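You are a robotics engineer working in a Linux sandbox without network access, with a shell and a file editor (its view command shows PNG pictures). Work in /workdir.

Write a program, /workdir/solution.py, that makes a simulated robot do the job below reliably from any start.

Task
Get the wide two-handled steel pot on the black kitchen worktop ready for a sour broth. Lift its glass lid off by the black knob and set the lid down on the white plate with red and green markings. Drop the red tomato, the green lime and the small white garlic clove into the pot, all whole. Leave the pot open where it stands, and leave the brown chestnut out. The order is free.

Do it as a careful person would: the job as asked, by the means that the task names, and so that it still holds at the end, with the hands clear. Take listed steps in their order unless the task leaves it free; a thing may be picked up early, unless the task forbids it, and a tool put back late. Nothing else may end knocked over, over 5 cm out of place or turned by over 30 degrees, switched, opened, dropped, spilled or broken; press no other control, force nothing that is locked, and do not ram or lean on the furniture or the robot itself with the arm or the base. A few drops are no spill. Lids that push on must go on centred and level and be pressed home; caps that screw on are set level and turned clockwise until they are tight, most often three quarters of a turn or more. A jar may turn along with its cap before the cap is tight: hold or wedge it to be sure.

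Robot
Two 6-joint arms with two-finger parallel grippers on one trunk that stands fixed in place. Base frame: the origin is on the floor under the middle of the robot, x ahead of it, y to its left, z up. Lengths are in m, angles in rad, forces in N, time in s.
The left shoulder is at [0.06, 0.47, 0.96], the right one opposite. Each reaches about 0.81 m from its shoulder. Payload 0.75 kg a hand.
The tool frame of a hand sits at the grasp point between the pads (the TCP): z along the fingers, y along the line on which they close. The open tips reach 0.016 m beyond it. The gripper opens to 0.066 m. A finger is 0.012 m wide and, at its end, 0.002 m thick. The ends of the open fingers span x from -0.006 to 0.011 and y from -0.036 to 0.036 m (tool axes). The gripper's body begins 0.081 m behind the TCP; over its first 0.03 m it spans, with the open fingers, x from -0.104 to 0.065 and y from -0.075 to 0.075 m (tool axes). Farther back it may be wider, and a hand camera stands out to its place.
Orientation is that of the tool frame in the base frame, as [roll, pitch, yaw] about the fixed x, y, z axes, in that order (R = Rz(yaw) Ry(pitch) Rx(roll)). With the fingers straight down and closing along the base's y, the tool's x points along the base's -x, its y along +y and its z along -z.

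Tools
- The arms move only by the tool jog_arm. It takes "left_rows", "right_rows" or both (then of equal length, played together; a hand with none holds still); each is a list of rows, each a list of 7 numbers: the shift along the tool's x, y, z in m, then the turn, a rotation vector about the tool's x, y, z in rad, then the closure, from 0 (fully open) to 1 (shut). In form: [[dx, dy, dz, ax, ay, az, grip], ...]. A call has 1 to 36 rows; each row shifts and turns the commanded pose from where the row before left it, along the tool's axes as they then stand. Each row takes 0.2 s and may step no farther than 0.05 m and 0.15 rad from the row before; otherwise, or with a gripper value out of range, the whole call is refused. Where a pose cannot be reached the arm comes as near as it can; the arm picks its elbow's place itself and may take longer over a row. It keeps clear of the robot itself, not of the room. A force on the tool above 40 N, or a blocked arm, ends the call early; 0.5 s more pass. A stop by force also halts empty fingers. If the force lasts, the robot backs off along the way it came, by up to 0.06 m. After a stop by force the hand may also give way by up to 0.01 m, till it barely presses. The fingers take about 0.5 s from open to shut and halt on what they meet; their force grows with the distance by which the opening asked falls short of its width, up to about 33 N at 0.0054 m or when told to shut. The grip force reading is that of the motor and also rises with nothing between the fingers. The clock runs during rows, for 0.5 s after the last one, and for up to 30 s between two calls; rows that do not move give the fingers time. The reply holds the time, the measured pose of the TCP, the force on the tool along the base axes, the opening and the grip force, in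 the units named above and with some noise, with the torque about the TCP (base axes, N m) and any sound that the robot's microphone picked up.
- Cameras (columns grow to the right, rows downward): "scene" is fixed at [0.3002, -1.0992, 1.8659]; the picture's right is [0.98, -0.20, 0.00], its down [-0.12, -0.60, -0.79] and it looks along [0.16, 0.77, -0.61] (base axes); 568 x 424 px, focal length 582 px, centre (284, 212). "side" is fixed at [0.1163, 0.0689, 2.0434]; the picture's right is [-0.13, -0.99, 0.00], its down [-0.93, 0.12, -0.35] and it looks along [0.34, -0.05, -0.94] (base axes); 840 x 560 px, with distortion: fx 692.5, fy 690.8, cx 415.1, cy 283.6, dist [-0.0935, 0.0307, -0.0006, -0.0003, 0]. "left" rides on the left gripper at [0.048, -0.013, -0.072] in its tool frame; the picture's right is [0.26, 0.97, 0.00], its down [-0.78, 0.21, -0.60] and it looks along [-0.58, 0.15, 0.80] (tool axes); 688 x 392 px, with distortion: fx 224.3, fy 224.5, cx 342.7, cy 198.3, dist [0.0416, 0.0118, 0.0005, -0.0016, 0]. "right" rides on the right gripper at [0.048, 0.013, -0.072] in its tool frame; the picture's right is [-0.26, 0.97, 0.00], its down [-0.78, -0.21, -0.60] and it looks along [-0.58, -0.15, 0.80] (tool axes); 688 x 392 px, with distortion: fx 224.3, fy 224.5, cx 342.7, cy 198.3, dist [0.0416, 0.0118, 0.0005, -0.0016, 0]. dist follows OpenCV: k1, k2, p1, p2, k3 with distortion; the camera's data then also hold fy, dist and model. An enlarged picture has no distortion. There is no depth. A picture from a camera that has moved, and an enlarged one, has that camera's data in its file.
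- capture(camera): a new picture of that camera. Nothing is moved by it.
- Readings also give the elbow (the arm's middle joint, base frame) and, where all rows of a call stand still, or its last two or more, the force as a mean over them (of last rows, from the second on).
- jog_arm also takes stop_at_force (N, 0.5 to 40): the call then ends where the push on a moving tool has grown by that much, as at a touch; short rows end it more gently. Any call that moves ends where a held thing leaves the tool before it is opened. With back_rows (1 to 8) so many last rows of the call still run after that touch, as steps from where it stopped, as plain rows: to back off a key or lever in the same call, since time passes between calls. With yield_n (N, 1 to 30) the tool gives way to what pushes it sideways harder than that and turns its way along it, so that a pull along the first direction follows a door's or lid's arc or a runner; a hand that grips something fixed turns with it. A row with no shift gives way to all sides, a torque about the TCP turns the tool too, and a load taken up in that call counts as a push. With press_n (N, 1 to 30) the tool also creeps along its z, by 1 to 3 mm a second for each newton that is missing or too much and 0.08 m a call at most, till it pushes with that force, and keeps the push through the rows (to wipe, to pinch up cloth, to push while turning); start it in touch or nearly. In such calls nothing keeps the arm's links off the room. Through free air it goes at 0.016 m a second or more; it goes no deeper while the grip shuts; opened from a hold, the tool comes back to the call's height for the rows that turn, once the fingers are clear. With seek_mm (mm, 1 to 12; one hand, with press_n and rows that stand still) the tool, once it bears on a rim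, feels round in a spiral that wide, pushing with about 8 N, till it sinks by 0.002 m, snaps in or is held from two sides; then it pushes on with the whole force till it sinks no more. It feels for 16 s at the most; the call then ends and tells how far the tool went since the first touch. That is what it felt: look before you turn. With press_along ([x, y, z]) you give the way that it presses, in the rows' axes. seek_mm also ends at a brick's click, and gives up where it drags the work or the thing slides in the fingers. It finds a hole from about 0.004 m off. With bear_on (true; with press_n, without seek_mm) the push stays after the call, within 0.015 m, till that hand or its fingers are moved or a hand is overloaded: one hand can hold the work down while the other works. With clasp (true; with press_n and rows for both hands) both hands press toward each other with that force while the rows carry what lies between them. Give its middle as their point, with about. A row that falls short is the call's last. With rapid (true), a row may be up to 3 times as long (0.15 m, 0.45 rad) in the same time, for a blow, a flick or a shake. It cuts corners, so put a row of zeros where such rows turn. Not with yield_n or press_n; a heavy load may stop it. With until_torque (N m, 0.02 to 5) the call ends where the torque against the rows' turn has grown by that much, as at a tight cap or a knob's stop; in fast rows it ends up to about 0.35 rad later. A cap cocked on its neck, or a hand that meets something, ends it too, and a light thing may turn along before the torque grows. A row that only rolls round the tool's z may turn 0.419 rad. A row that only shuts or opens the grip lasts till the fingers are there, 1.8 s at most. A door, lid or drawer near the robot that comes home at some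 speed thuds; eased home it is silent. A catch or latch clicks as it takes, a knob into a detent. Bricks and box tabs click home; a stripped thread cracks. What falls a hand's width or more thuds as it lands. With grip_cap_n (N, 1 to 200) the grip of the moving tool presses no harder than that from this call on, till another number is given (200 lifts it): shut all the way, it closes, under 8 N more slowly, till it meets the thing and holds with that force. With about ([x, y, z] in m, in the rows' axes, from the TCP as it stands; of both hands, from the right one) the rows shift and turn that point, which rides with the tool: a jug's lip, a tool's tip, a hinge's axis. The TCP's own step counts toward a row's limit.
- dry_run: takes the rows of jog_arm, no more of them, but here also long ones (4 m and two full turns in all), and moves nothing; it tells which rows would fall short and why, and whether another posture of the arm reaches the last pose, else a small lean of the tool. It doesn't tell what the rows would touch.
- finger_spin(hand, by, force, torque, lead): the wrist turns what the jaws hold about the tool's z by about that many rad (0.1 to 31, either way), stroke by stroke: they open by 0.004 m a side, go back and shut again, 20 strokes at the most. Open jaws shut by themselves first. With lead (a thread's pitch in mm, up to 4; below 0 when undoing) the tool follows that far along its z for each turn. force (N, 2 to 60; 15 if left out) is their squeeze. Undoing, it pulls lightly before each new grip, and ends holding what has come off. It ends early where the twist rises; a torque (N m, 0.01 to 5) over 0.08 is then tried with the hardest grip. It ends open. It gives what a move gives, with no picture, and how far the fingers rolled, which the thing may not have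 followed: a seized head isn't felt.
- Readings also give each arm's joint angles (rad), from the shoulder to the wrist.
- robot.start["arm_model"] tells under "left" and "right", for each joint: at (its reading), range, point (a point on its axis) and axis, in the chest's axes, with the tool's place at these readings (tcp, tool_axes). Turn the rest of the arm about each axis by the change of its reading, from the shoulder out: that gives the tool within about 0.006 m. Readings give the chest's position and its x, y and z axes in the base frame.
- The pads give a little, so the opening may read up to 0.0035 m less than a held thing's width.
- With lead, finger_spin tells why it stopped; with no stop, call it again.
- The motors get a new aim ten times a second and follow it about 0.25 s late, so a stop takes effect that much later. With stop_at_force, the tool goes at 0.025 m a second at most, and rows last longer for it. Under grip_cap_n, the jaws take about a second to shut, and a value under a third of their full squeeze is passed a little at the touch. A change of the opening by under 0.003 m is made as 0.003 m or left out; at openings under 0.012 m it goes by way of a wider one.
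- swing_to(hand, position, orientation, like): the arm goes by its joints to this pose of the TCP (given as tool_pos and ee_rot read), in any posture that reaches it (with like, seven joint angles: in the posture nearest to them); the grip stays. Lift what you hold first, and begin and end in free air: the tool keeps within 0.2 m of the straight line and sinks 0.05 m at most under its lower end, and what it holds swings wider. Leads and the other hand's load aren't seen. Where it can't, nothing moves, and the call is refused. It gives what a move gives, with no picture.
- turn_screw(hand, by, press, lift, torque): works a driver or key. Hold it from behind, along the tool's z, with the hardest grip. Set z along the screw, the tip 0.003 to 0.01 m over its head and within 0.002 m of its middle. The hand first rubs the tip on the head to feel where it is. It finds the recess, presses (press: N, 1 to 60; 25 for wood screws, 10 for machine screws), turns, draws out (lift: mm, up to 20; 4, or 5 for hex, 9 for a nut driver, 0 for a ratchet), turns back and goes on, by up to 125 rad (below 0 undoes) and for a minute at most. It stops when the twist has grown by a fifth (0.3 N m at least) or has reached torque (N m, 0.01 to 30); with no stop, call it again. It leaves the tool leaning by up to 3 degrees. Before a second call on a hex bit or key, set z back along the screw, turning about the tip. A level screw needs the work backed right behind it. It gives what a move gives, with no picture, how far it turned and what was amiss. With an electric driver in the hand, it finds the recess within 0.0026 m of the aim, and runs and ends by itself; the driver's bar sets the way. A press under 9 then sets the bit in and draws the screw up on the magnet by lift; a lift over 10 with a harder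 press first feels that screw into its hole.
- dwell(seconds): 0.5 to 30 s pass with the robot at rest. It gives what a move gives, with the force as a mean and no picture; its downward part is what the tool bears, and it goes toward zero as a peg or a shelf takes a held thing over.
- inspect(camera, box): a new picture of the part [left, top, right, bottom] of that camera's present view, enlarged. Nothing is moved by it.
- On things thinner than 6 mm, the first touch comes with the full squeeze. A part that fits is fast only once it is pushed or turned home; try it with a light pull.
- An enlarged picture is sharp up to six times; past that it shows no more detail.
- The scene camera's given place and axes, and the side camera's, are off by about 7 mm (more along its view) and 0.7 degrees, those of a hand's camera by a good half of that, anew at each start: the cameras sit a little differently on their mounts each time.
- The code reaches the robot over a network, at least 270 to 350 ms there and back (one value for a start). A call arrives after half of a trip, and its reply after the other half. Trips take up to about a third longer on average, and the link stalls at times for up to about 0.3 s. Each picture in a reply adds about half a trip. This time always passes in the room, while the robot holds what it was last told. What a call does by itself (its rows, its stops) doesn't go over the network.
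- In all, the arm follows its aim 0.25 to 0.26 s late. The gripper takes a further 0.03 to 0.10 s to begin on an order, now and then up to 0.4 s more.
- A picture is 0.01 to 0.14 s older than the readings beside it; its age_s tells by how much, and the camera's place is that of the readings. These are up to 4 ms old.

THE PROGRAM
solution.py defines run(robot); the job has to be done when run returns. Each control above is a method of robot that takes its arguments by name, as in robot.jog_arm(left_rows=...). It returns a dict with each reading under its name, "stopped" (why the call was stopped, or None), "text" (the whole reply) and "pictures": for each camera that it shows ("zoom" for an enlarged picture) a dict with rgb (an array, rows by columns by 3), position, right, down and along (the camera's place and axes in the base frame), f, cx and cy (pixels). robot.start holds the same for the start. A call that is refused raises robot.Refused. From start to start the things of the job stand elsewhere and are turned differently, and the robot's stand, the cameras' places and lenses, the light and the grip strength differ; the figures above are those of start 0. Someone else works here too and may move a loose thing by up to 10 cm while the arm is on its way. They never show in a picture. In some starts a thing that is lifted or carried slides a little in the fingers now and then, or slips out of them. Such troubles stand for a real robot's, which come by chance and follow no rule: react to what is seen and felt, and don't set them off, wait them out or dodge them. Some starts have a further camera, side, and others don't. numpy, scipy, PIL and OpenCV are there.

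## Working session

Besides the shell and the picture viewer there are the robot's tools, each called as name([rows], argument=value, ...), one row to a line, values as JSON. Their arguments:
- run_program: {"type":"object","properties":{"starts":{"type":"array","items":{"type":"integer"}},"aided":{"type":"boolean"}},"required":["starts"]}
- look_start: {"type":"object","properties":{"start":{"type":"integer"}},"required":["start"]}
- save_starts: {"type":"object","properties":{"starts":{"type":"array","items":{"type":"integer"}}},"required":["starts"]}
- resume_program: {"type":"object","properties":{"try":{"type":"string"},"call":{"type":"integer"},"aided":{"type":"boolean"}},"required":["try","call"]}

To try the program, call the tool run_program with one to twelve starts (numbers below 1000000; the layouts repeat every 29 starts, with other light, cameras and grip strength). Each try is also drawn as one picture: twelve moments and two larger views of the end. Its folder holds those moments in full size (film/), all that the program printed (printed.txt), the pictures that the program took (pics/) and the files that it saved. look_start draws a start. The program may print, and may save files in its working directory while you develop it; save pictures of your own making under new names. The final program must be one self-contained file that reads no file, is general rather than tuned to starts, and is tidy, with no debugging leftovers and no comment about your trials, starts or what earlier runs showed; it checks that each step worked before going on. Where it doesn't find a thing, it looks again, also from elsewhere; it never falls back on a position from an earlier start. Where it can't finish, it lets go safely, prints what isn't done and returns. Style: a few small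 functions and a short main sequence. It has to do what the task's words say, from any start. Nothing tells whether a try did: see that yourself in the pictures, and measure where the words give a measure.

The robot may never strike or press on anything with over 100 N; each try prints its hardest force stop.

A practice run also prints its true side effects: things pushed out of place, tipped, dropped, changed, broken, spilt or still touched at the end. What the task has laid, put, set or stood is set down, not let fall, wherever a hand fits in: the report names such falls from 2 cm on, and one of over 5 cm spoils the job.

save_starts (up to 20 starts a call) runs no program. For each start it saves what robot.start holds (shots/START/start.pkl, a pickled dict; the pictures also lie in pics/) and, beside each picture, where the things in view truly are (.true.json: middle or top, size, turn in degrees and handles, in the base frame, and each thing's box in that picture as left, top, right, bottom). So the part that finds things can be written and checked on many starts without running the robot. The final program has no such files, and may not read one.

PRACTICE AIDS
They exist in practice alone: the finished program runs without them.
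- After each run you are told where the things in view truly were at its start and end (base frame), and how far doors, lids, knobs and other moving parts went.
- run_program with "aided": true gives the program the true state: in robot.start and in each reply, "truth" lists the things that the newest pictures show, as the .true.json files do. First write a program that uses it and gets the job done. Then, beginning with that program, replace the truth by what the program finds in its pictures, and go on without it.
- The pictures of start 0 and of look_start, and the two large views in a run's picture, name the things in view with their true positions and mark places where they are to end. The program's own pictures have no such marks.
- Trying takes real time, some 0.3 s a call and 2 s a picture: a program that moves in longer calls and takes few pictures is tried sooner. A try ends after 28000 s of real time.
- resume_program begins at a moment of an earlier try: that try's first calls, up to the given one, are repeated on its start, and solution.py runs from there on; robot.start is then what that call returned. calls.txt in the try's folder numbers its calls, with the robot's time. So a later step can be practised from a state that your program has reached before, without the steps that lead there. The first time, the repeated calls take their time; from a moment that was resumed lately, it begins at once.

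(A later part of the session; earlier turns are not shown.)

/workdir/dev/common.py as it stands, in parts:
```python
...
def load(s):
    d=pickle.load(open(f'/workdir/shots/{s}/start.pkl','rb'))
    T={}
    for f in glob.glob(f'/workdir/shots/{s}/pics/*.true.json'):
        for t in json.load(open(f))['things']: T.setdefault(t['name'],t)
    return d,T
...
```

View /tmp/m_scene.png

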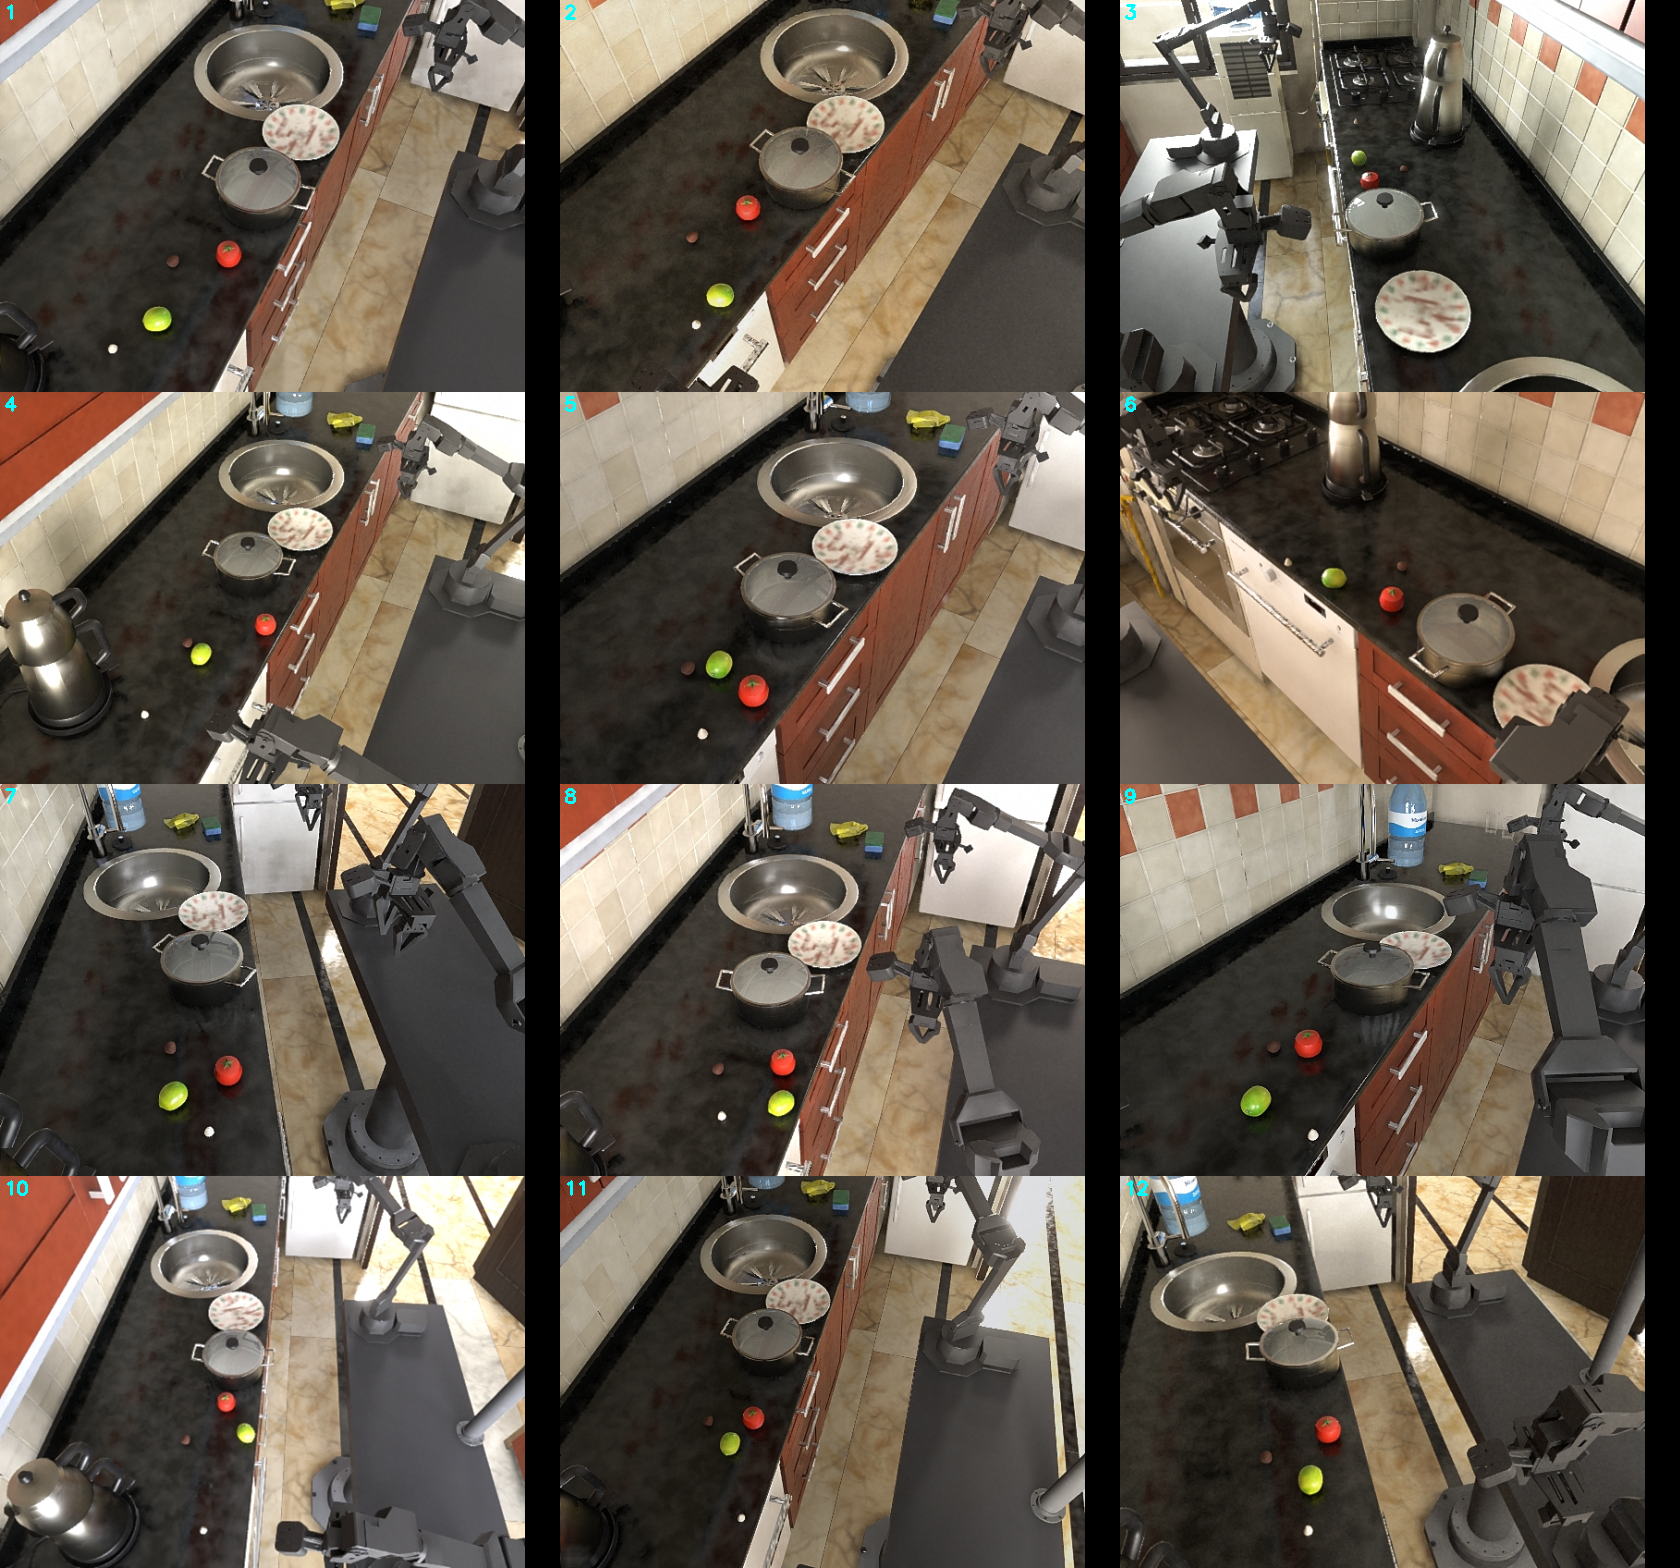

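View /tmp/m_side.png

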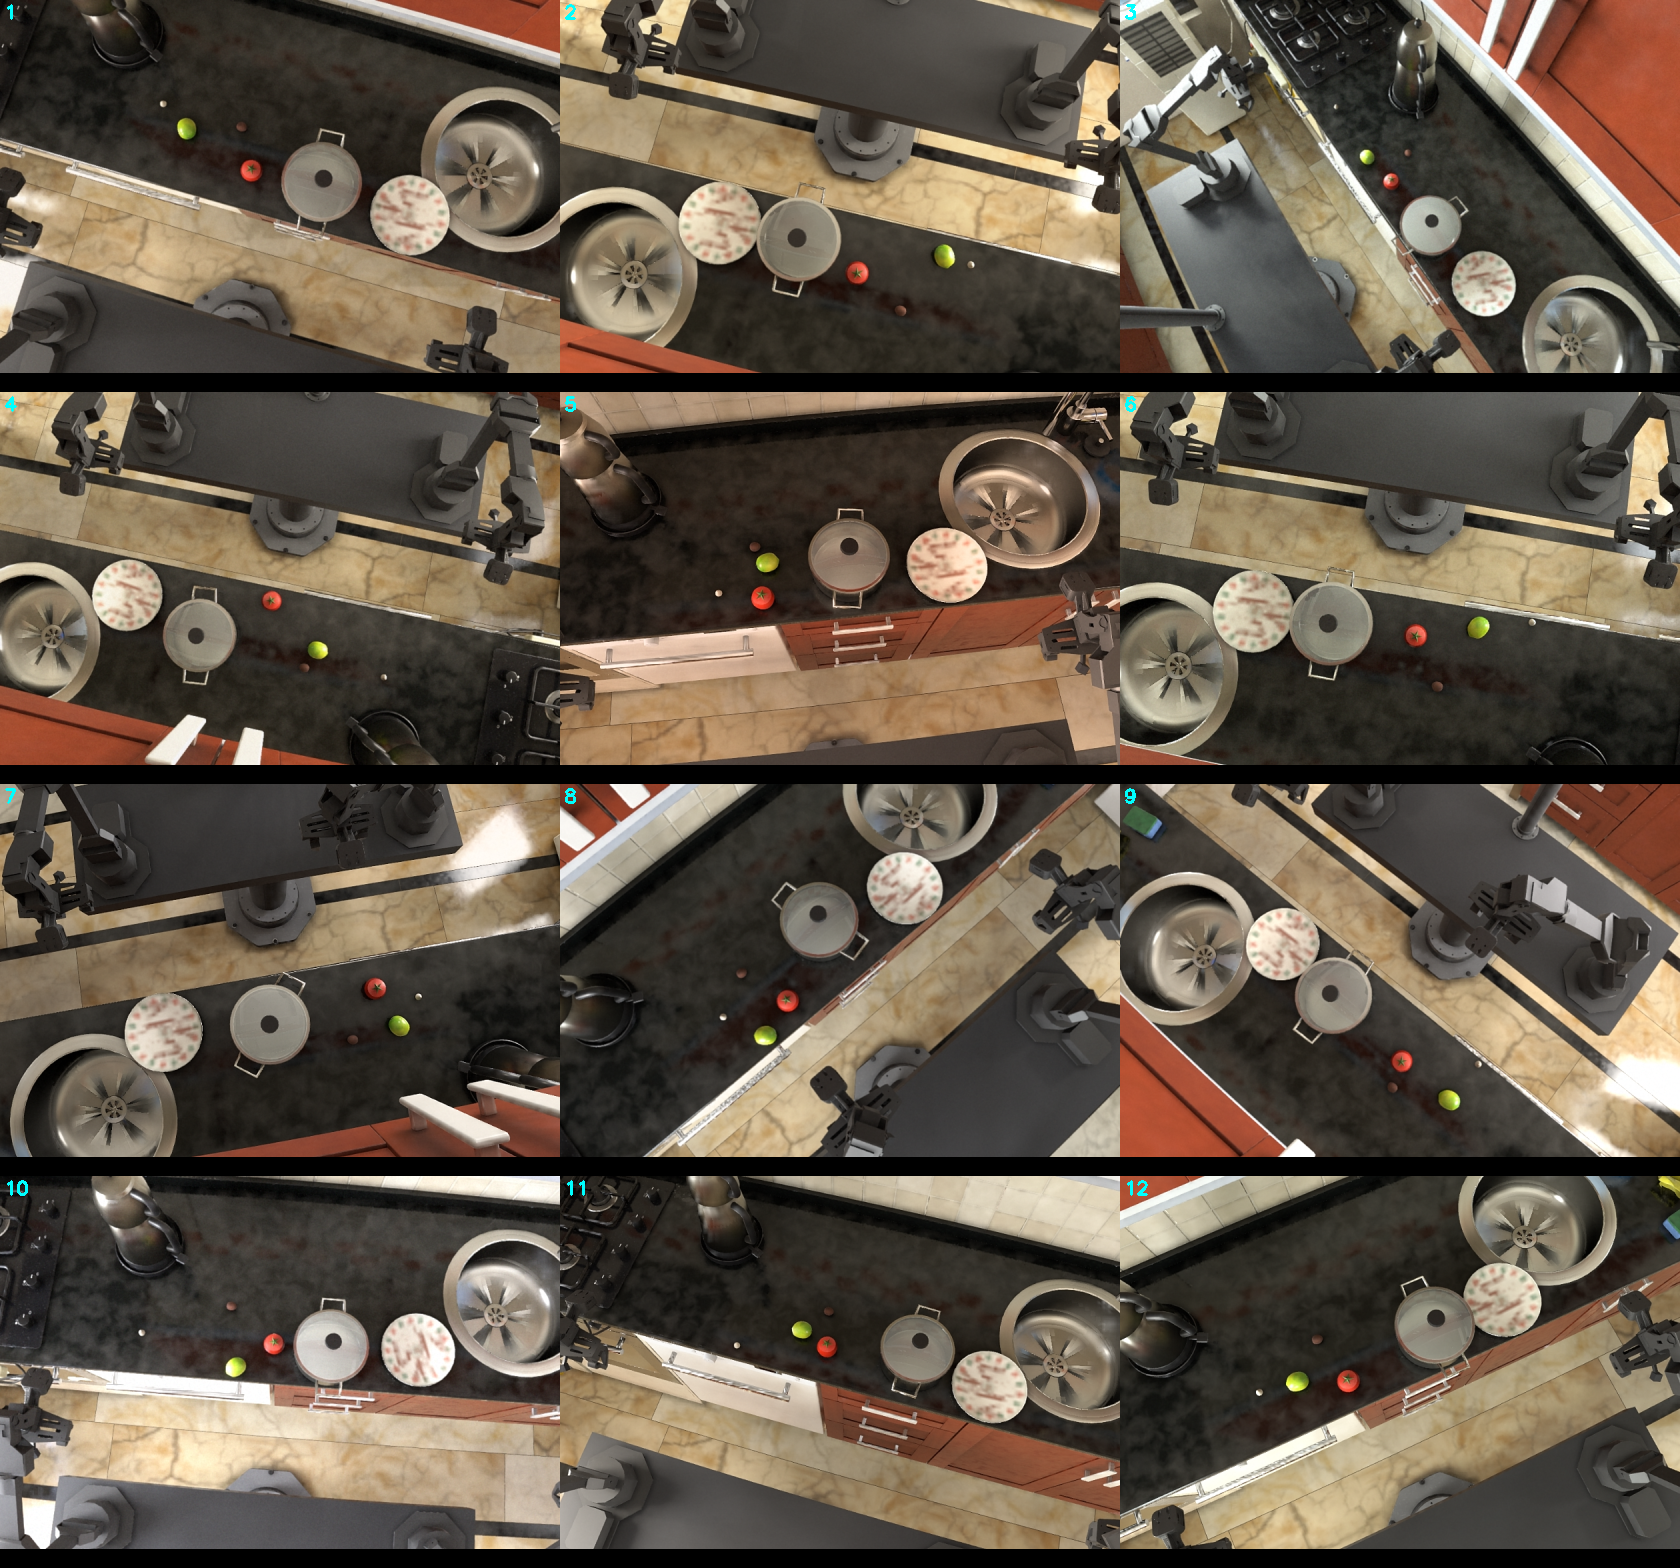

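```bash
cd /workdir; cat > solution.py <<'E'
import numpy as np, pickle, time
from scipy.spatial.transform import Rotation as Rot
LOG=[]
def pose(r,h): return np.array(r[h+'_tool_pos']), Rot.from_euler('xyz',r[h+'_ee_rot']).as_matrix()
def tool_axes(head,tilt):
    return (Rot.from_euler('z',head)*Rot.from_euler('y',np.pi-tilt)).as_matrix()
def rows_to(p0,R0,p1,R1,g,step=0.03,turn=0.12):
    w=Rot.from_matrix(R0.T@R1).as_rotvec()
    n=int(max(1,np.ceil(np.linalg.norm(p1-p0)/step),np.ceil(np.linalg.norm(w)/turn)))
    rows=[];R=R0
    for i in range(n):
        rows.append([*map(float,R.T@(p1-p0)/n),*map(float,w/n),g]); R=R@Rot.from_rotvec(w/n).as_matrix()
    return rows
def run(robot):
    print([a for a in dir(robot) if not a.startswith('_')])
    print(robot.start['truth'] if 'truth' in robot.start else None)
    h='right'
    p,R=pose(robot.start,h)
    def go(p1,R1,g=0,**k):
        nonlocal p,R
        p1=np.array(p1,float)
        r=robot.jog_arm(**{h+'_rows':rows_to(p,R,p1,R1,g)},**k)
        p,R=p1,R1
        q,Q=pose(r,h)
        print('t',r['time_s'],'cmd',p.round(4),'err',((q-p)*1000).round(1),np.degrees(Rot.from_matrix(Q@R.T).as_rotvec()).round(2),r['stopped'],r[h+'_contact_force'],list(r.get('pictures',{})))
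        LOG.append(r)
        return r
    r=go(p+[0,0,0.02],R); print(r['text']); print(r.keys())
    r=go(p,R); r=go(p,R)
    R1=tool_axes(0.55,np.radians(45))
    r=go([0.45,-0.23,1.15],R1)
    r=go(p,R)
    r=robot.capture(camera='right'); LOG.append(r); print(r['text']); print(r.keys())
    r=robot.inspect(camera='scene',box=[250,180,420,330]); LOG.append(r); print(r['text']); print({k:(v if k!='rgb' else v.shape) for k,v in r['pictures']['zoom'].items()})
    r=robot.inspect(camera='right',box=[250,100,450,250]); LOG.append(r); print(r['text']); print({k:(v if k!='rgb' else v.shape) for k,v in r['pictures']['zoom'].items()})
    r=go([0.52,-0.19,1.11],R1)
    r=robot.capture(camera='right'); LOG.append(r)
    for d in ([0.002,0,0],[0.002,0,0],[0.002,0,0],[0,0.002,0],[0,0.002,0],[0,0.002,0],[0,0,0.002],[0,0,0.002],[0,0,0.002],[0,0,-0.002],[0,0,-0.002],[0,0,-0.002]):
        r=go(p+d,R)
    r=robot.dry_run(right_rows=[[0,0,0.3,0,0,0,0]]); print(r['text']); print(r.keys())
    r=robot.dwell(seconds=0.5); print(r['text'])
    pickle.dump(LOG,open('log.pkl','wb'))
E
```

```text
(no output)
```

run_program(starts=[0], aided=true)

```text
start 0: the program ran to its end; ended at 25 s after 24 calls; force stops 0; side effects: none; picture: runs/003_start0/film.png
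truly, at the start (base frame, m): steel pot lid middle [0.585, -0.148, 1.028], turned -90.0 degrees; breakfast plate middle [0.59, -0.358, 0.931], turned -90.0 degrees; tomato middle [0.622, 0.056, 0.944], turned -145.0 degrees; steel pot middle [0.585, -0.148, 0.962], turned 0.0 degrees; lime middle [0.52, 0.159, 0.943], turned -116.0 degrees; garlic clove middle [0.497, 0.397, 0.931], turned -63.0 degrees; dishwasher program dial middle [0.5, 0.459, 0.812], turned to 0.0 degrees (shut 0.0, open 240.0); dishwasher power button middle [0.509, 0.522, 0.806], slid to -0.0 (shut 0.0, open 0.002)
truly, at the end (base frame, m): steel pot lid middle [0.585, -0.148, 1.028], turned -90.0 degrees; breakfast plate middle [0.59, -0.358, 0.931], turned -90.0 degrees; tomato middle [0.622, 0.056, 0.944], turned -145.0 degrees; steel pot middle [0.585, -0.148, 0.962], turned 0.0 degrees; lime middle [0.52, 0.159, 0.943], turned -116.0 degrees; garlic clove middle [0.497, 0.397, 0.931], turned -63.0 degrees; dishwasher program dial middle [0.5, 0.459, 0.812], turned to 0.0 degrees (shut 0.0, open 240.0); chestnut middle [0.698, 0.133, 0.929], turned -90.0 degrees; kitchen top drawer middle [0.722, -0.12, 0.764], slid to 0.0 (shut 0.0, open 0.41); dishwasher power button middle [0.509, 0.522, 0.806], slid to -0.0 (shut 0.0, open 0.002)
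truly, parts that move: dishwasher program dial turns from 0 (shut) to 240 (open) degrees: 0 at the start, 0 to 0 on the way, 0 at the end; dishwasher power button slides from 0 (shut) to 2 (open) mm: -0 at the start, -0 to -0 on the way, -0 at the end; kitchen top drawer slides from 0 (shut) to 410 (open) mm: 0 at the start, 0 to 0 on the way, 0 at the end
g': array([ 0.9136,  0.3757, -0.1555]), 'f': 585.1, 'cx': 324.7, 'cy': 254.2, 'age_s': 0.054, 'rgb': (389, 688, 3)}
t 9.9 cmd [ 0.52 -0.19  1.11] err [-2.3  0.4 -3.2] [-0.77  0.42  0.18] None [-13.6, -7.9, -6.7] []
t 11.4 cmd [ 0.522 -0.19   1.11 ] err [-2.   1.  -3.4] [-0.74  0.38  0.18] None [-14.4, -8.2, -5.5] []
t 12.5 cmd [ 0.524 -0.19   1.11 ] err [-2.1  1.  -2.5] [-0.62  0.18  0.06] None [-14.7, -7.6, -7.7] []
t 13.5 cmd [ 0.526 -0.19   1.11 ] err [-1.5  0.9 -3.3] [-0.62  0.18  0.12] None [-15.2, -6.7, -7.4] []
t 14.6 cmd [ 0.526 -0.188  1.11 ] err [-0.7 -0.6 -3.6] [-0.62  0.18  0.06] None [-13.9, -8.7, -6.8] []
t 15.6 cmd [ 0.526 -0.186  1.11 ] err [ 0.2 -2.4 -2.6] [-0.59  0.13 -0.05] None [-13.7, -10.1, -7.0] []
t 16.7 cmd [ 0.526 -0.184  1.11 ] err [-0.6 -3.1 -2.7] [-0.59  0.13 -0.05] None [-13.1, -9.5, -7.6] []
t 17.7 cmd [ 0.526 -0.184  1.112] err [-0.2 -2.2 -2.6] [-0.53  0.04  0.06] None [-14.2, -8.6, -8.3] []
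t 18.7 cmd [ 0.526 -0.184  1.114] err [-0.1 -2.1 -3.4] [-0.53  0.04  0.06] None [-13.3, -10.1, -9.4] []
t 19.8 cmd [ 0.526 -0.184  1.116] err [-0.2 -2.  -3.2] [-0.53  0.04  0.06] None [-14.3, -9.1, -8.6] []
t 20.8 cmd [ 0.526 -0.184  1.114] err [-0.1 -1.8 -1. ] [-0.47 -0.06  0.06] None [-7.5, -5.6, -1.9] []
t 21.9 cmd [ 0.526 -0.184  1.112] err [ 0.1 -1.5  1.2] [-0.41 -0.16  0.06] None [-1.1, -2.2, 3.9] []
t 22.9 cmd [ 0.526 -0.184  1.11 ] err [ 0.1 -0.6  2.5] [-0.41 -0.16 -0.05] None [4.0, 1.2, 7.7] []
right hand would fall short: row 1 (row 1: joint 2 at its end (1 is at the shoulder); short by 0.031 m and 0.0 rad; no clear posture reaches the last pose from here)
dict_keys(['stopped', 'text', 'right hand would fall short', 'truth', 'pictures'])
time_s: 24.6
left_tool_pos: [0.3, 0.47, 1.158]
left_ee_rot: [-3.139, -0.007, 3.14]
left_contact_force: [-0.1, -1.1, -0.7]
left_mean force: [-0.18, -0.2, -0.04]
left_wrist_torque: [0.01, -0.04, 0.05]
left_gripper_width: 0.0659
left_finger_force: 0.0
left_joint angles: [-0.002, -0.337, 0.0, 1.585, 0.002, 1.902, -0.003]
left_elbow: [0.0169, 0.4699, 1.2632]
right_tool_pos: [0.526, -0.1846, 1.1118]
right_ee_rot: [-3.131, 0.784, -2.585]
right_contact_force: [-0.4, -0.5, 3.8]
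right_mean force: [0.23, -0.47, 4.72]
right_wrist_torque: [-0.15, 0.27, 0.0]
right_gripper_width: 0.0659
right_finger_force: 0.0
right_joint angles: [0.553, 0.157, 0.0, 1.391, -0.01, 0.812, 0.003]
right_elbow: [0.15, -0.415, 1.247]
chest position: [-0.0, -0.0, 0.96]
chest axes: [[1.0, 0.0, 0.0], [0.0, 1.0, 0.0], [0.0, 0.0, 1.0]]
```

```bash
cd /workdir; ls runs/003_start0 runs/003_start0/*/; cat runs/003_start0/calls.txt | head -12; cut -c1-400 runs/003_start0/printed.txt | grep -v "^left_\|chest" | head -70
```

```text
runs/003_start0:
calls.txt
film
film.png
log.pkl
pics
printed.txt
solution.py

runs/003_start0/film/:
00_0s.png
01_0s.png
02_6s.png
03_6s.png
04_11s.png
05_11s.png
06_17s.png
07_17s.png
08_22s.png
09_22s.png
10_25s.png
11_25s.png

runs/003_start0/pics/:
000_left.json
000_left.png
000_right.json
000_right.png
000_scene.json
000_scene.png
000_side.json
000_side.png
007_right.json
007_right.png
008_zoom.json
008_zoom.png
009_zoom.json
009_zoom.png
011_right.json
011_right.png
1 1.0 s jog_arm
2 2.1 s jog_arm
3 3.1 s jog_arm
4 6.0 s jog_arm
5 7.0 s jog_arm
6 7.4 s capture
7 7.9 s inspect
8 8.3 s inspect
9 9.9 s jog_arm
10 10.3 s capture
11 11.4 s jog_arm
12 12.5 s jog_arm
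['Refused', 'start']
[{'name': 'steel pot lid', 'centre': [0.585, -0.148, 1.028], 'size': [0.194, 0.194, 0.058], 'yaw': -90.0, 'tilt': 0, 'foot_top_z': [0.999, 1.057]}, {'name': 'breakfast plate', 'centre': [0.59, -0.358, 0.931], 'size': [0.21, 0.2, 0.022], 'yaw': -90.0, 'tilt': 0, 'foot_top_z': [0.92, 0.942]}, {'name': 'tomato', 'centre': [0.622, 0.056, 0.944], 'size': [0.058, 0.058, 0.049], 'yaw': -145.0, 'tilt': 0,
t 1.0 cmd [ 0.3005 -0.4696  1.1782] err [-1.3  0.5 -1.4] [-0.06  0.    0.  ] None [-10.2, -1.6, -12.2] []
time_s: 1.0
right_tool_pos: [0.2992, -0.4691, 1.1768]
right_ee_rot: [-3.14, -0.007, 3.141]
right_contact_force: [-10.2, -1.6, -12.2]
right_wrist_torque: [0.07, -0.36, 0.07]
right_gripper_width: 0.0659
right_finger_force: 0.0
right_joint angles: [0.005, -0.318, 0.0, 1.503, -0.002, 1.965, 0.003]
right_elbow: [0.0232, -0.4702, 1.2638]
right joints allow a turn about the tool's z of: [2.967, -2.967]
dict_keys(['stopped', 'text', 'time_s', 'left_tool_pos', 'left_ee_rot', 'left_contact_force', 'left_wrist_torque', 'left_gripper_width', 'left_finger_force', 'left_joint angles', 'left_elbow', 'right_tool_pos', 'right_ee_rot', 'right_contact_force', 'right_wrist_torque', 'right_gripper_width', 'right_finger_force', 'right_joint angles', 'right_elbow', "right joints allow a turn about the tool's z 
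t 2.1 cmd [ 0.3005 -0.4696  1.1782] err [-1.1  0.7 -0.6] [-0.06 -0.11  0.07] None [-9.4, -1.9, -11.8] []
t 3.1 cmd [ 0.3005 -0.4696  1.1782] err [-1.   0.7 -0.4] [-0.06 -0.11  0.07] None [-8.1, -2.4, -11.2] []
t 6.0 cmd [ 0.45 -0.23  1.15] err [ 0.  -1.5  3.5] [-0.15 -0.2  -0.25] None [1.6, 0.1, 7.7] []
t 7.0 cmd [ 0.45 -0.23  1.15] err [ 0.8 -0.9  2.8] [-0.15 -0.34 -0.22] None [-0.2, -0.5, 7.3] []
taken
dict_keys(['stopped', 'text', 'taken', 'truth', 'pictures'])
2.83 times; it has an f, cx and cy of its own
{'position': array([ 0.3002, -1.0992,  1.8659]), 'right': array([ 0.9795, -0.2016,  0.    ]), 'down': array([-0.1233, -0.5991, -0.7911]), 'along': array([ 0.1595,  0.7749, -0.6116]), 'f': 1646.4, 'cx': 139.8, 'cy': 90.5, 'age_s': 0.078, 'rgb': (424, 568, 3)}
2.61 times; it has an f, cx and cy of its own
{'position': array([ 0.3712, -0.264 ,  1.1692]), 'right': array([-0.3484,  0.9205,  0.1767]), 'down': array([ 0.2095, -0.1072,  0.9719]), 'along': array([ 0.9136,  0.3757, -0.1555]), 'f': 585.1, 'cx': 324.7, 'cy': 254.2, 'age_s': 0.054, 'rgb': (389, 688, 3)}
t 9.9 cmd [ 0.52 -0.19  1.11] err [-2.3  0.4 -3.2] [-0.77  0.42  0.18] None [-13.6, -7.9, -6.7] []
t 11.4 cmd [ 0.522 -0.19   1.11 ] err [-2.   1.  -3.4] [-0.74  0.38  0.18] None [-14.4, -8.2, -5.5] []
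t 12.5 cmd [ 0.524 -0.19   1.11 ] err [-2.1  1.  -2.5] [-0.62  0.18  0.06] None [-14.7, -7.6, -7.7] []
t 13.5 cmd [ 0.526 -0.19   1.11 ] err [-1.5  0.9 -3.3] [-0.62  0.18  0.12] None [-15.2, -6.7, -7.4] []
t 14.6 cmd [ 0.526 -0.188  1.11 ] err [-0.7 -0.6 -3.6] [-0.62  0.18  0.06] None [-13.9, -8.7, -6.8] []
t 15.6 cmd [ 0.526 -0.186  1.11 ] err [ 0.2 -2.4 -2.6] [-0.59  0.13 -0.05] None [-13.7, -10.1, -7.0] []
t 16.7 cmd [ 0.526 -0.184  1.11 ] err [-0.6 -3.1 -2.7] [-0.59  0.13 -0.05] None [-13.1, -9.5, -7.6] []
t 17.7 cmd [ 0.526 -0.184  1.112] err [-0.2 -2.2 -2.6] [-0.53  0.04  0.06] None [-14.2, -8.6, -8.3] []
t 18.7 cmd [ 0.526 -0.184  1.114] err [-0.1 -2.1 -3.4] [-0.53  0.04  0.06] None [-13.3, -10.1, -9.4] []
t 19.8 cmd [ 0.526 -0.184  1.116] err [-0.2 -2.  -3.2] [-0.53  0.04  0.06] None [-14.3, -9.1, -8.6] []
t 20.8 cmd [ 0.526 -0.184  1.114] err [-0.1 -1.8 -1. ] [-0.47 -0.06  0.06] None [-7.5, -5.6, -1.9] []
t 21.9 cmd [ 0.526 -0.184  1.112] err [ 0.1 -1.5  1.2] [-0.41 -0.16  0.06] None [-1.1, -2.2, 3.9] []
t 22.9 cmd [ 0.526 -0.184  1.11 ] err [ 0.1 -0.6  2.5] [-0.41 -0.16 -0.05] None [4.0, 1.2, 7.7] []
right hand would fall short: row 1 (row 1: joint 2 at its end (1 is at the shoulder); short by 0.031 m and 0.0 rad; no clear posture reaches the last pose from here)
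dict_keys(['stopped', 'text', 'right hand would fall short', 'truth', 'pictures'])
time_s: 24.6
right_tool_pos: [0.526, -0.1846, 1.1118]
right_ee_rot: [-3.131, 0.784, -2.585]
right_contact_force: [-0.4, -0.5, 3.8]
right_mean force: [0.23, -0.47, 4.72]
right_wrist_torque: [-0.15, 0.27, 0.0]
right_gripper_width: 0.0659
right_finger_force: 0.0
right_joint angles: [0.553, 0.157, 0.0, 1.391, -0.01, 0.812, 0.003]
right_elbow: [0.15, -0.415, 1.247]
```

```bash
cd /workdir; python3 -c "
import cv2,numpy as np
a=[cv2.imread('runs/003_start0/pics/'+f) for f in ['007_right.png','011_right.png','009_zoom.png','008_zoom.png']]
def pad(i):
    c=np.zeros((424,688,3),np.uint8); c[:i.shape[0],:i.shape[1]]=i; return c
a=[pad(i) for i in a]
cv2.imwrite('/tmp/a.png',np.vstack([np.hstack(a[:2]),np.hstack(a[2:])]))
import pickle
L=pickle.load(open('runs/003_start0/log.pkl','rb'))
print(L[5]['truth'])
print(L[4]['truth'])
"
```

```text
[{'name': 'steel pot lid', 'centre': [0.585, -0.148, 1.028], 'size': [0.194, 0.194, 0.058], 'yaw': -90.0, 'tilt': 0, 'foot_top_z': [0.999, 1.057]}, {'name': 'breakfast plate', 'centre': [0.59, -0.358, 0.931], 'size': [0.21, 0.2, 0.022], 'yaw': -90.0, 'tilt': 0, 'foot_top_z': [0.92, 0.942]}, {'name': 'tomato', 'centre': [0.622, 0.056, 0.944], 'size': [0.058, 0.058, 0.049], 'yaw': -145.0, 'tilt': 0, 'foot_top_z': [0.92, 0.969]}, {'name': 'steel pot', 'centre': [0.585, -0.148, 0.962], 'size': [0.272, 0.19, 0.085], 'yaw': 0.0, 'tilt': 0, 'foot_top_z': [0.92, 1.005]}, {'name': 'lime', 'centre': [0.52, 0.159, 0.943], 'size': [0.059, 0.048, 0.046], 'yaw': -116.0, 'tilt': 0, 'foot_top_z': [0.92, 0.966]}, {'name': 'garlic clove', 'centre': [0.497, 0.397, 0.931], 'size': [0.018, 0.018, 0.022], 'yaw': -63.0, 'tilt': 0, 'foot_top_z': [0.92, 0.942]}, {'name': 'dishwasher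 program dial', 'centre': [0.5, 0.459, 0.812], 'handles': [[0.497, 0.459, 0.812]], 'moves': 'turns', 'axis': [1.0, 0.0, 0.0], 'pivot': [0.511, 0.459, 0.812], 'now': 0.0, 'shut_open': [0.0, 240.0]}, {'name': 'dishwasher power button', 'centre': [0.509, 0.522, 0.806], 'handles': [[0.507, 0.522, 0.806]], 'moves': 'slides', 'axis': [1.0, 0.0, 0.0], 'now': -0.0, 'shut_open': [0.0, 0.002]}]
[{'name': 'steel pot lid', 'centre': [0.585, -0.148, 1.028], 'size': [0.194, 0.194, 0.058], 'yaw': -90.0, 'tilt': 0, 'foot_top_z': [0.999, 1.057]}, {'name': 'breakfast plate', 'centre': [0.59, -0.358, 0.931], 'size': [0.21, 0.2, 0.022], 'yaw': -90.0, 'tilt': 0, 'foot_top_z': [0.92, 0.942]}, {'name': 'tomato', 'centre': [0.622, 0.056, 0.944], 'size': [0.058, 0.058, 0.049], 'yaw': -145.0, 'tilt': 0, 'foot_top_z': [0.92, 0.969]}, {'name': 'steel pot', 'centre': [0.585, -0.148, 0.962], 'size': [0.272, 0.19, 0.085], 'yaw': 0.0, 'tilt': 0, 'foot_top_z': [0.92, 1.005]}, {'name': 'lime', 'centre': [0.52, 0.159, 0.943], 'size': [0.059, 0.048, 0.046], 'yaw': -116.0, 'tilt': 0, 'foot_top_z': [0.92, 0.966]}, {'name': 'garlic clove', 'centre': [0.497, 0.397, 0.931], 'size': [0.018, 0.018, 0.022], 'yaw': -63.0, 'tilt': 0, 'foot_top_z': [0.92, 0.942]}, {'name': 'dishwasher program dial', 'centre': [0.5, 0.459, 0.812], 'handles': [[0.497, 0.459, 0.812]], 'moves': 'turns', 'axis': [1.0, 0.0, 0.0], 'pivot': [0.511, 0.459, 0.812], 'now': 0.0, 'shut_open': [0.0, 240.0]}, {'name': 'dishwasher power button', 'centre': [0.509, 0.522, 0.806], 'handles': [[0.507, 0.522, 0.806]], 'moves': 'slides', 'axis': [1.0, 0.0, 0.0], 'now': -0.0, 'shut_open': [0.0, 0.002]}]
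```

View /tmp/a.png

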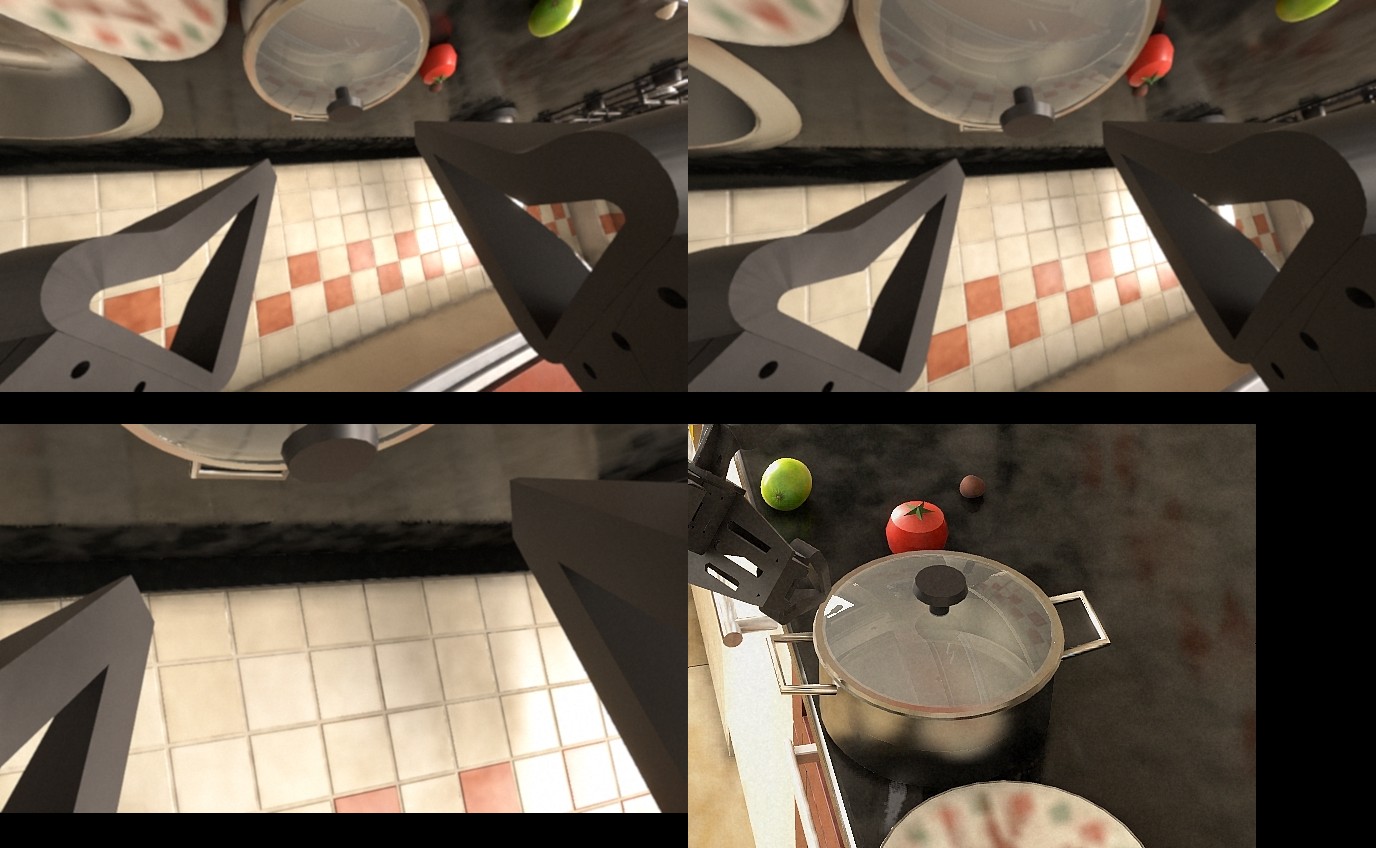

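View /workdir/runs/003_start0/film/11_25s.png

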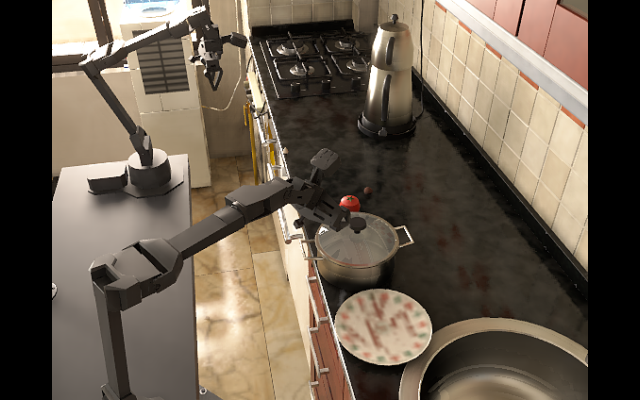

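```bash
cd /workdir; cat > dev/head.py <<'E'
import numpy as np, pickle, time, cv2
from scipy.spatial.transform import Rotation as Rot
LOG=[]
def pose(r,h): return np.array(r[h+'_tool_pos']), Rot.from_euler('xyz',r[h+'_ee_rot']).as_matrix()
def tool_axes(head,tilt,roll=0):
    return (Rot.from_euler('z',head)*Rot.from_euler('y',np.pi-tilt)*Rot.from_euler('z',roll)).as_matrix()
def rows_to(p0,R0,p1,R1,g,step=0.03,turn=0.12):
    w=Rot.from_matrix(R0.T@R1).as_rotvec()
    n=int(max(1,np.ceil(np.linalg.norm(p1-p0)/step),np.ceil(np.linalg.norm(w)/turn)))
    rows=[];R=R0
    for i in range(n):
        rows.append([*map(float,R.T@(p1-p0)/n),*map(float,w/n),g]); R=R@Rot.from_rotvec(w/n).as_matrix()
    return rows
class Arm:
    def __init__(s,robot,h):
        s.robot,s.h=robot,h; s.p,s.R=pose(robot.start,h); s.g=0
    def go(s,p1,R1=None,g=None,step=0.03,**k):
        p1=np.array(p1,float); R1=s.R if R1 is None else R1; s.g=s.g if g is None else g
        r=s.robot.jog_arm(**{s.h+'_rows':rows_to(s.p,s.R,p1,R1,s.g,step)},**k)
        s.p,s.R=p1,R1
        q,Q=pose(r,s.h); h=s.h
        print(h,'t',r['time_s'],'cmd',p1.round(4),'err',((q-p1)*1000).round(1),np.degrees(Rot.from_matrix(Q@R1.T).as_rotvec()).round(2),r['stopped'],r[h+'_contact_force'],r[h+'_gripper_width'],r[h+'_finger_force'],np.round(r[h+'_joint angles'],2))
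        s.r=r
        return r
def proj(c,P):
    d=np.array(P)-c['position']; K=np.array([[c['f'],0,c['cx']],[0,c.get('fy',c['f']),c['cy']],[0,0,1]])
    x=np.array([c['right'],c['down'],c['along']])@d
    return cv2.projectPoints(x.reshape(1,3),np.zeros(3),np.zeros(3),K,np.array(c.get('dist',np.zeros(5)),float))[0].ravel(), x[2]
def zoom(robot,cam,P,half):
    c=robot.start['pictures'][cam]; (u,v),z=proj(c,P); w=half*c['f']/z
    H,W=c['rgb'].shape[:2]
    return robot.inspect(camera=cam,box=[max(0,int(u-w*1.3)),max(0,int(v-w)),min(W,int(u+w*1.3)),min(H,int(v+w))])
E
cat dev/head.py > solution.py; cat >> solution.py <<'E'
def run(robot):
    a=Arm(robot,'left')
    P=np.array([0.33,-0.02,1.2])
    head=-np.pi/2+0.3
    a.go([0.33,0.2,1.2],tool_axes(-0.8,0.7))
    for roll in [0,np.pi/4,np.pi/2,-np.pi/2]:
        a.go(P,tool_axes(head,np.pi/2,roll))
        z=zoom(robot,'side',P-a.R[:,2]*0.13,0.15); LOG.append((a.r,z))
    a.go(P,tool_axes(head,np.pi/2,0),g=1)
    a.go(P)
    z=zoom(robot,'side',P-a.R[:,2]*0.13,0.15); LOG.append((a.r,z))
    a.go(P,tool_axes(head,np.pi/2,np.pi/2),g=1)
    z=zoom(robot,'side',P-a.R[:,2]*0.13,0.15); LOG.append((a.r,z))
    LOG.append((a.r,zoom(robot,'scene',[0.585,-0.092,1.03],0.03)))
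    LOG.append((a.r,zoom(robot,'scene',[0.547, 0.339, 0.931],0.03)))
    pickle.dump(LOG,open('log.pkl','wb'))
E
```

```text
(no output)
```

run_program(starts=[2], aided=true)

```text
start 2: the program ran to its end; ended at 29 s after 16 calls; force stops 0; side effects: none; picture: runs/004_start2/film.png
truly, at the start (base frame, m): steel pot lid middle [0.585, -0.092, 1.028], turned -90.0 degrees; breakfast plate middle [0.59, -0.302, 0.931], turned -90.0 degrees; tomato middle [0.632, 0.062, 0.944], turned 3.0 degrees; steel pot middle [0.585, -0.092, 0.962], turned 0.0 degrees; lime middle [0.543, 0.266, 0.943], turned -151.0 degrees; garlic clove middle [0.547, 0.339, 0.931], turned -90.0 degrees; dishwasher program dial middle [0.5, 0.509, 0.812], turned to 0.0 degrees (shut 0.0, open 240.0); dishwasher power button middle [0.509, 0.572, 0.806], slid to -0.0 (shut 0.0, open 0.002)
truly, at the end (base frame, m): steel pot lid middle [0.585, -0.092, 1.028], turned -90.0 degrees; breakfast plate middle [0.59, -0.302, 0.931], turned -90.0 degrees; tomato middle [0.632, 0.062, 0.944], turned 3.0 degrees; steel pot middle [0.585, -0.092, 0.962], turned 0.0 degrees; lime middle [0.543, 0.266, 0.943], turned -151.0 degrees; garlic clove middle [0.547, 0.339, 0.931], turned -90.0 degrees
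truly, parts that move: dishwasher program dial turns from 0 (shut) to 240 (open) degrees: 0 at the start, 0 to 0 on the way, 0 at the end; dishwasher power button slides from 0 (shut) to 2 (open) mm: -0 at the start, -0 to -0 on the way, -0 at the end
left t 3.0 cmd [0.33 0.2  1.2 ] err [-0.8  0.2 -2.3] [0.75 0.38 0.34] None [-3.9, 5.3, -5.4] 0.0661 0.1 [ 0.78 -0.3   0.    1.57  0.    1.18 -0.01]
left t 5.9 cmd [ 0.33 -0.02  1.2 ] err [ 2.3  1.  -7.6] [ 1.26 -0.34  0.33] None [-6.7, 11.0, -0.9] 0.0661 0.0 [ 0.95  0.04  0.    1.73  2.09  0.36 -2.13]
left t 8.7 cmd [ 0.33 -0.02  1.2 ] err [ 1.3 -0.8 -6.9] [0.96 0.23 0.45] None [-3.6, 9.4, -2.7] 0.0661 0.1 [ 0.96  0.04  0.    1.73  2.09  0.35 -2.92]
left t 10.6 cmd [ 0.33 -0.02  1.2 ] err [-0.8 -2.1 -5.4] [-7.71 30.61  0.09] None [-5.9, 9.0, -3.2] 0.0661 0.0 [ 0.96  0.04  0.    1.71  2.02  0.36 -3.07]
left t 17.4 cmd [ 0.33 -0.02  1.2 ] err [ 1.3 -1.6 -4.1] [-7.5  30.38  0.19] None [-4.9, 9.7, -3.1] 0.0661 0.0 [0.95 0.05 0.   1.71 1.99 0.36 0.09]
left t 21.6 cmd [ 0.33 -0.02  1.2 ] err [ 1.3 -1.8 -4. ] [-7.58 30.87  0.21] None [-1.5, 3.5, -1.2] 0.0 19.5 [ 0.95  0.05  0.    1.7   1.99  0.35 -1.47]
left t 22.6 cmd [ 0.33 -0.02  1.2 ] err [ 1.3 -1.9 -4.1] [-7.56 30.82  0.21] None [-1.4, 3.4, -0.2] 0.0 19.0 [ 0.95  0.05  0.    1.7   1.98  0.35 -1.47]
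left t 27.0 cmd [ 0.33 -0.02  1.2 ] err [ 0.9 -2.5 -4.2] [-7.24 30.34  0.1 ] None [-2.8, 2.4, 0.8] 0.0 19.2 [ 0.96  0.05  0.    1.7   1.98  0.35 -3.04]
```

```bash
cd /workdir; cat > dev/grid.py <<'E'
import sys,pickle,cv2,numpy as np
from scipy.spatial.transform import Rotation as Rot
L=pickle.load(open('runs/004_start2/log.pkl','rb'))
out=[]
for i in (0,1,2,3,5):
    r,z=L[i]; c=z['pictures']['zoom']
    p=np.array(r['left_tool_pos']); R=Rot.from_euler('xyz',r['left_ee_rot']).as_matrix()
    v=R.T@(p-c['position']); v/=np.linalg.norm(v); print(i,v.round(2))
    # rectify onto the tool plane most facing the camera
    ax=0 if abs(v[1])>abs(v[0]) else 1
    zz,aa=np.meshgrid(np.arange(-0.28,0.04,0.0004),np.arange(-0.13,0.13,0.0004))
    P=p+zz[...,None]*R[:,2]+aa[...,None]*R[:,ax]
    d=P-c['position']; Z=d@c['along']
    im=cv2.remap(c['rgb'],(c['cx']+c['f']*(d@c['right'])/Z).astype('f4'),(c['cy']+c['f']*(d@c['down'])/Z).astype('f4'),cv2.INTER_CUBIC)
    im=(255*(im/255.)**0.6).astype(np.uint8)
    for k in np.arange(-0.28,0.041,0.02):
        x=int((k+0.28)/0.0004); cv2.line(im,(x,0),(x,649),(0,255,255) if abs(k)>1e-6 else (255,0,0),1); cv2.putText(im,'%d'%round(k*1000),(x+2,12),0,0.4,(255,255,0))
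    for k in np.arange(-0.12,0.121,0.02):
        y=int((k+0.13)/0.0004); cv2.line(im,(0,y),(799,y),(0,255,255) if abs(k)>1e-6 else (255,0,0),1); cv2.putText(im,'xy'[ax]+'%d'%round(k*1000),(2,y-2),0,0.4,(255,255,0))
    out.append(im)
cv2.imwrite('/tmp/a.png',np.vstack([np.hstack(out[:2]),np.hstack(out[2:4])])[:,:,::-1])
cv2.imwrite('/tmp/b.png',np.hstack([L[6][1]['pictures']['zoom']['rgb'],L[7][1]['pictures']['zoom']['rgb']])[:,:,::-1])
print(L[6][1]['text'],L[6][1]['pictures']['zoom']['f'])
E
python3 dev/grid.py
```

```text
0 [ 0.95 -0.31 -0.05]
1 [ 0.46 -0.89 -0.05]
2 [ 0.24 -0.97 -0.03]
3 [-0.24  0.97 -0.03]
5 [ 0.23 -0.97 -0.02]
15.14 times; it has an f, cx and cy of its own 7728.3
```

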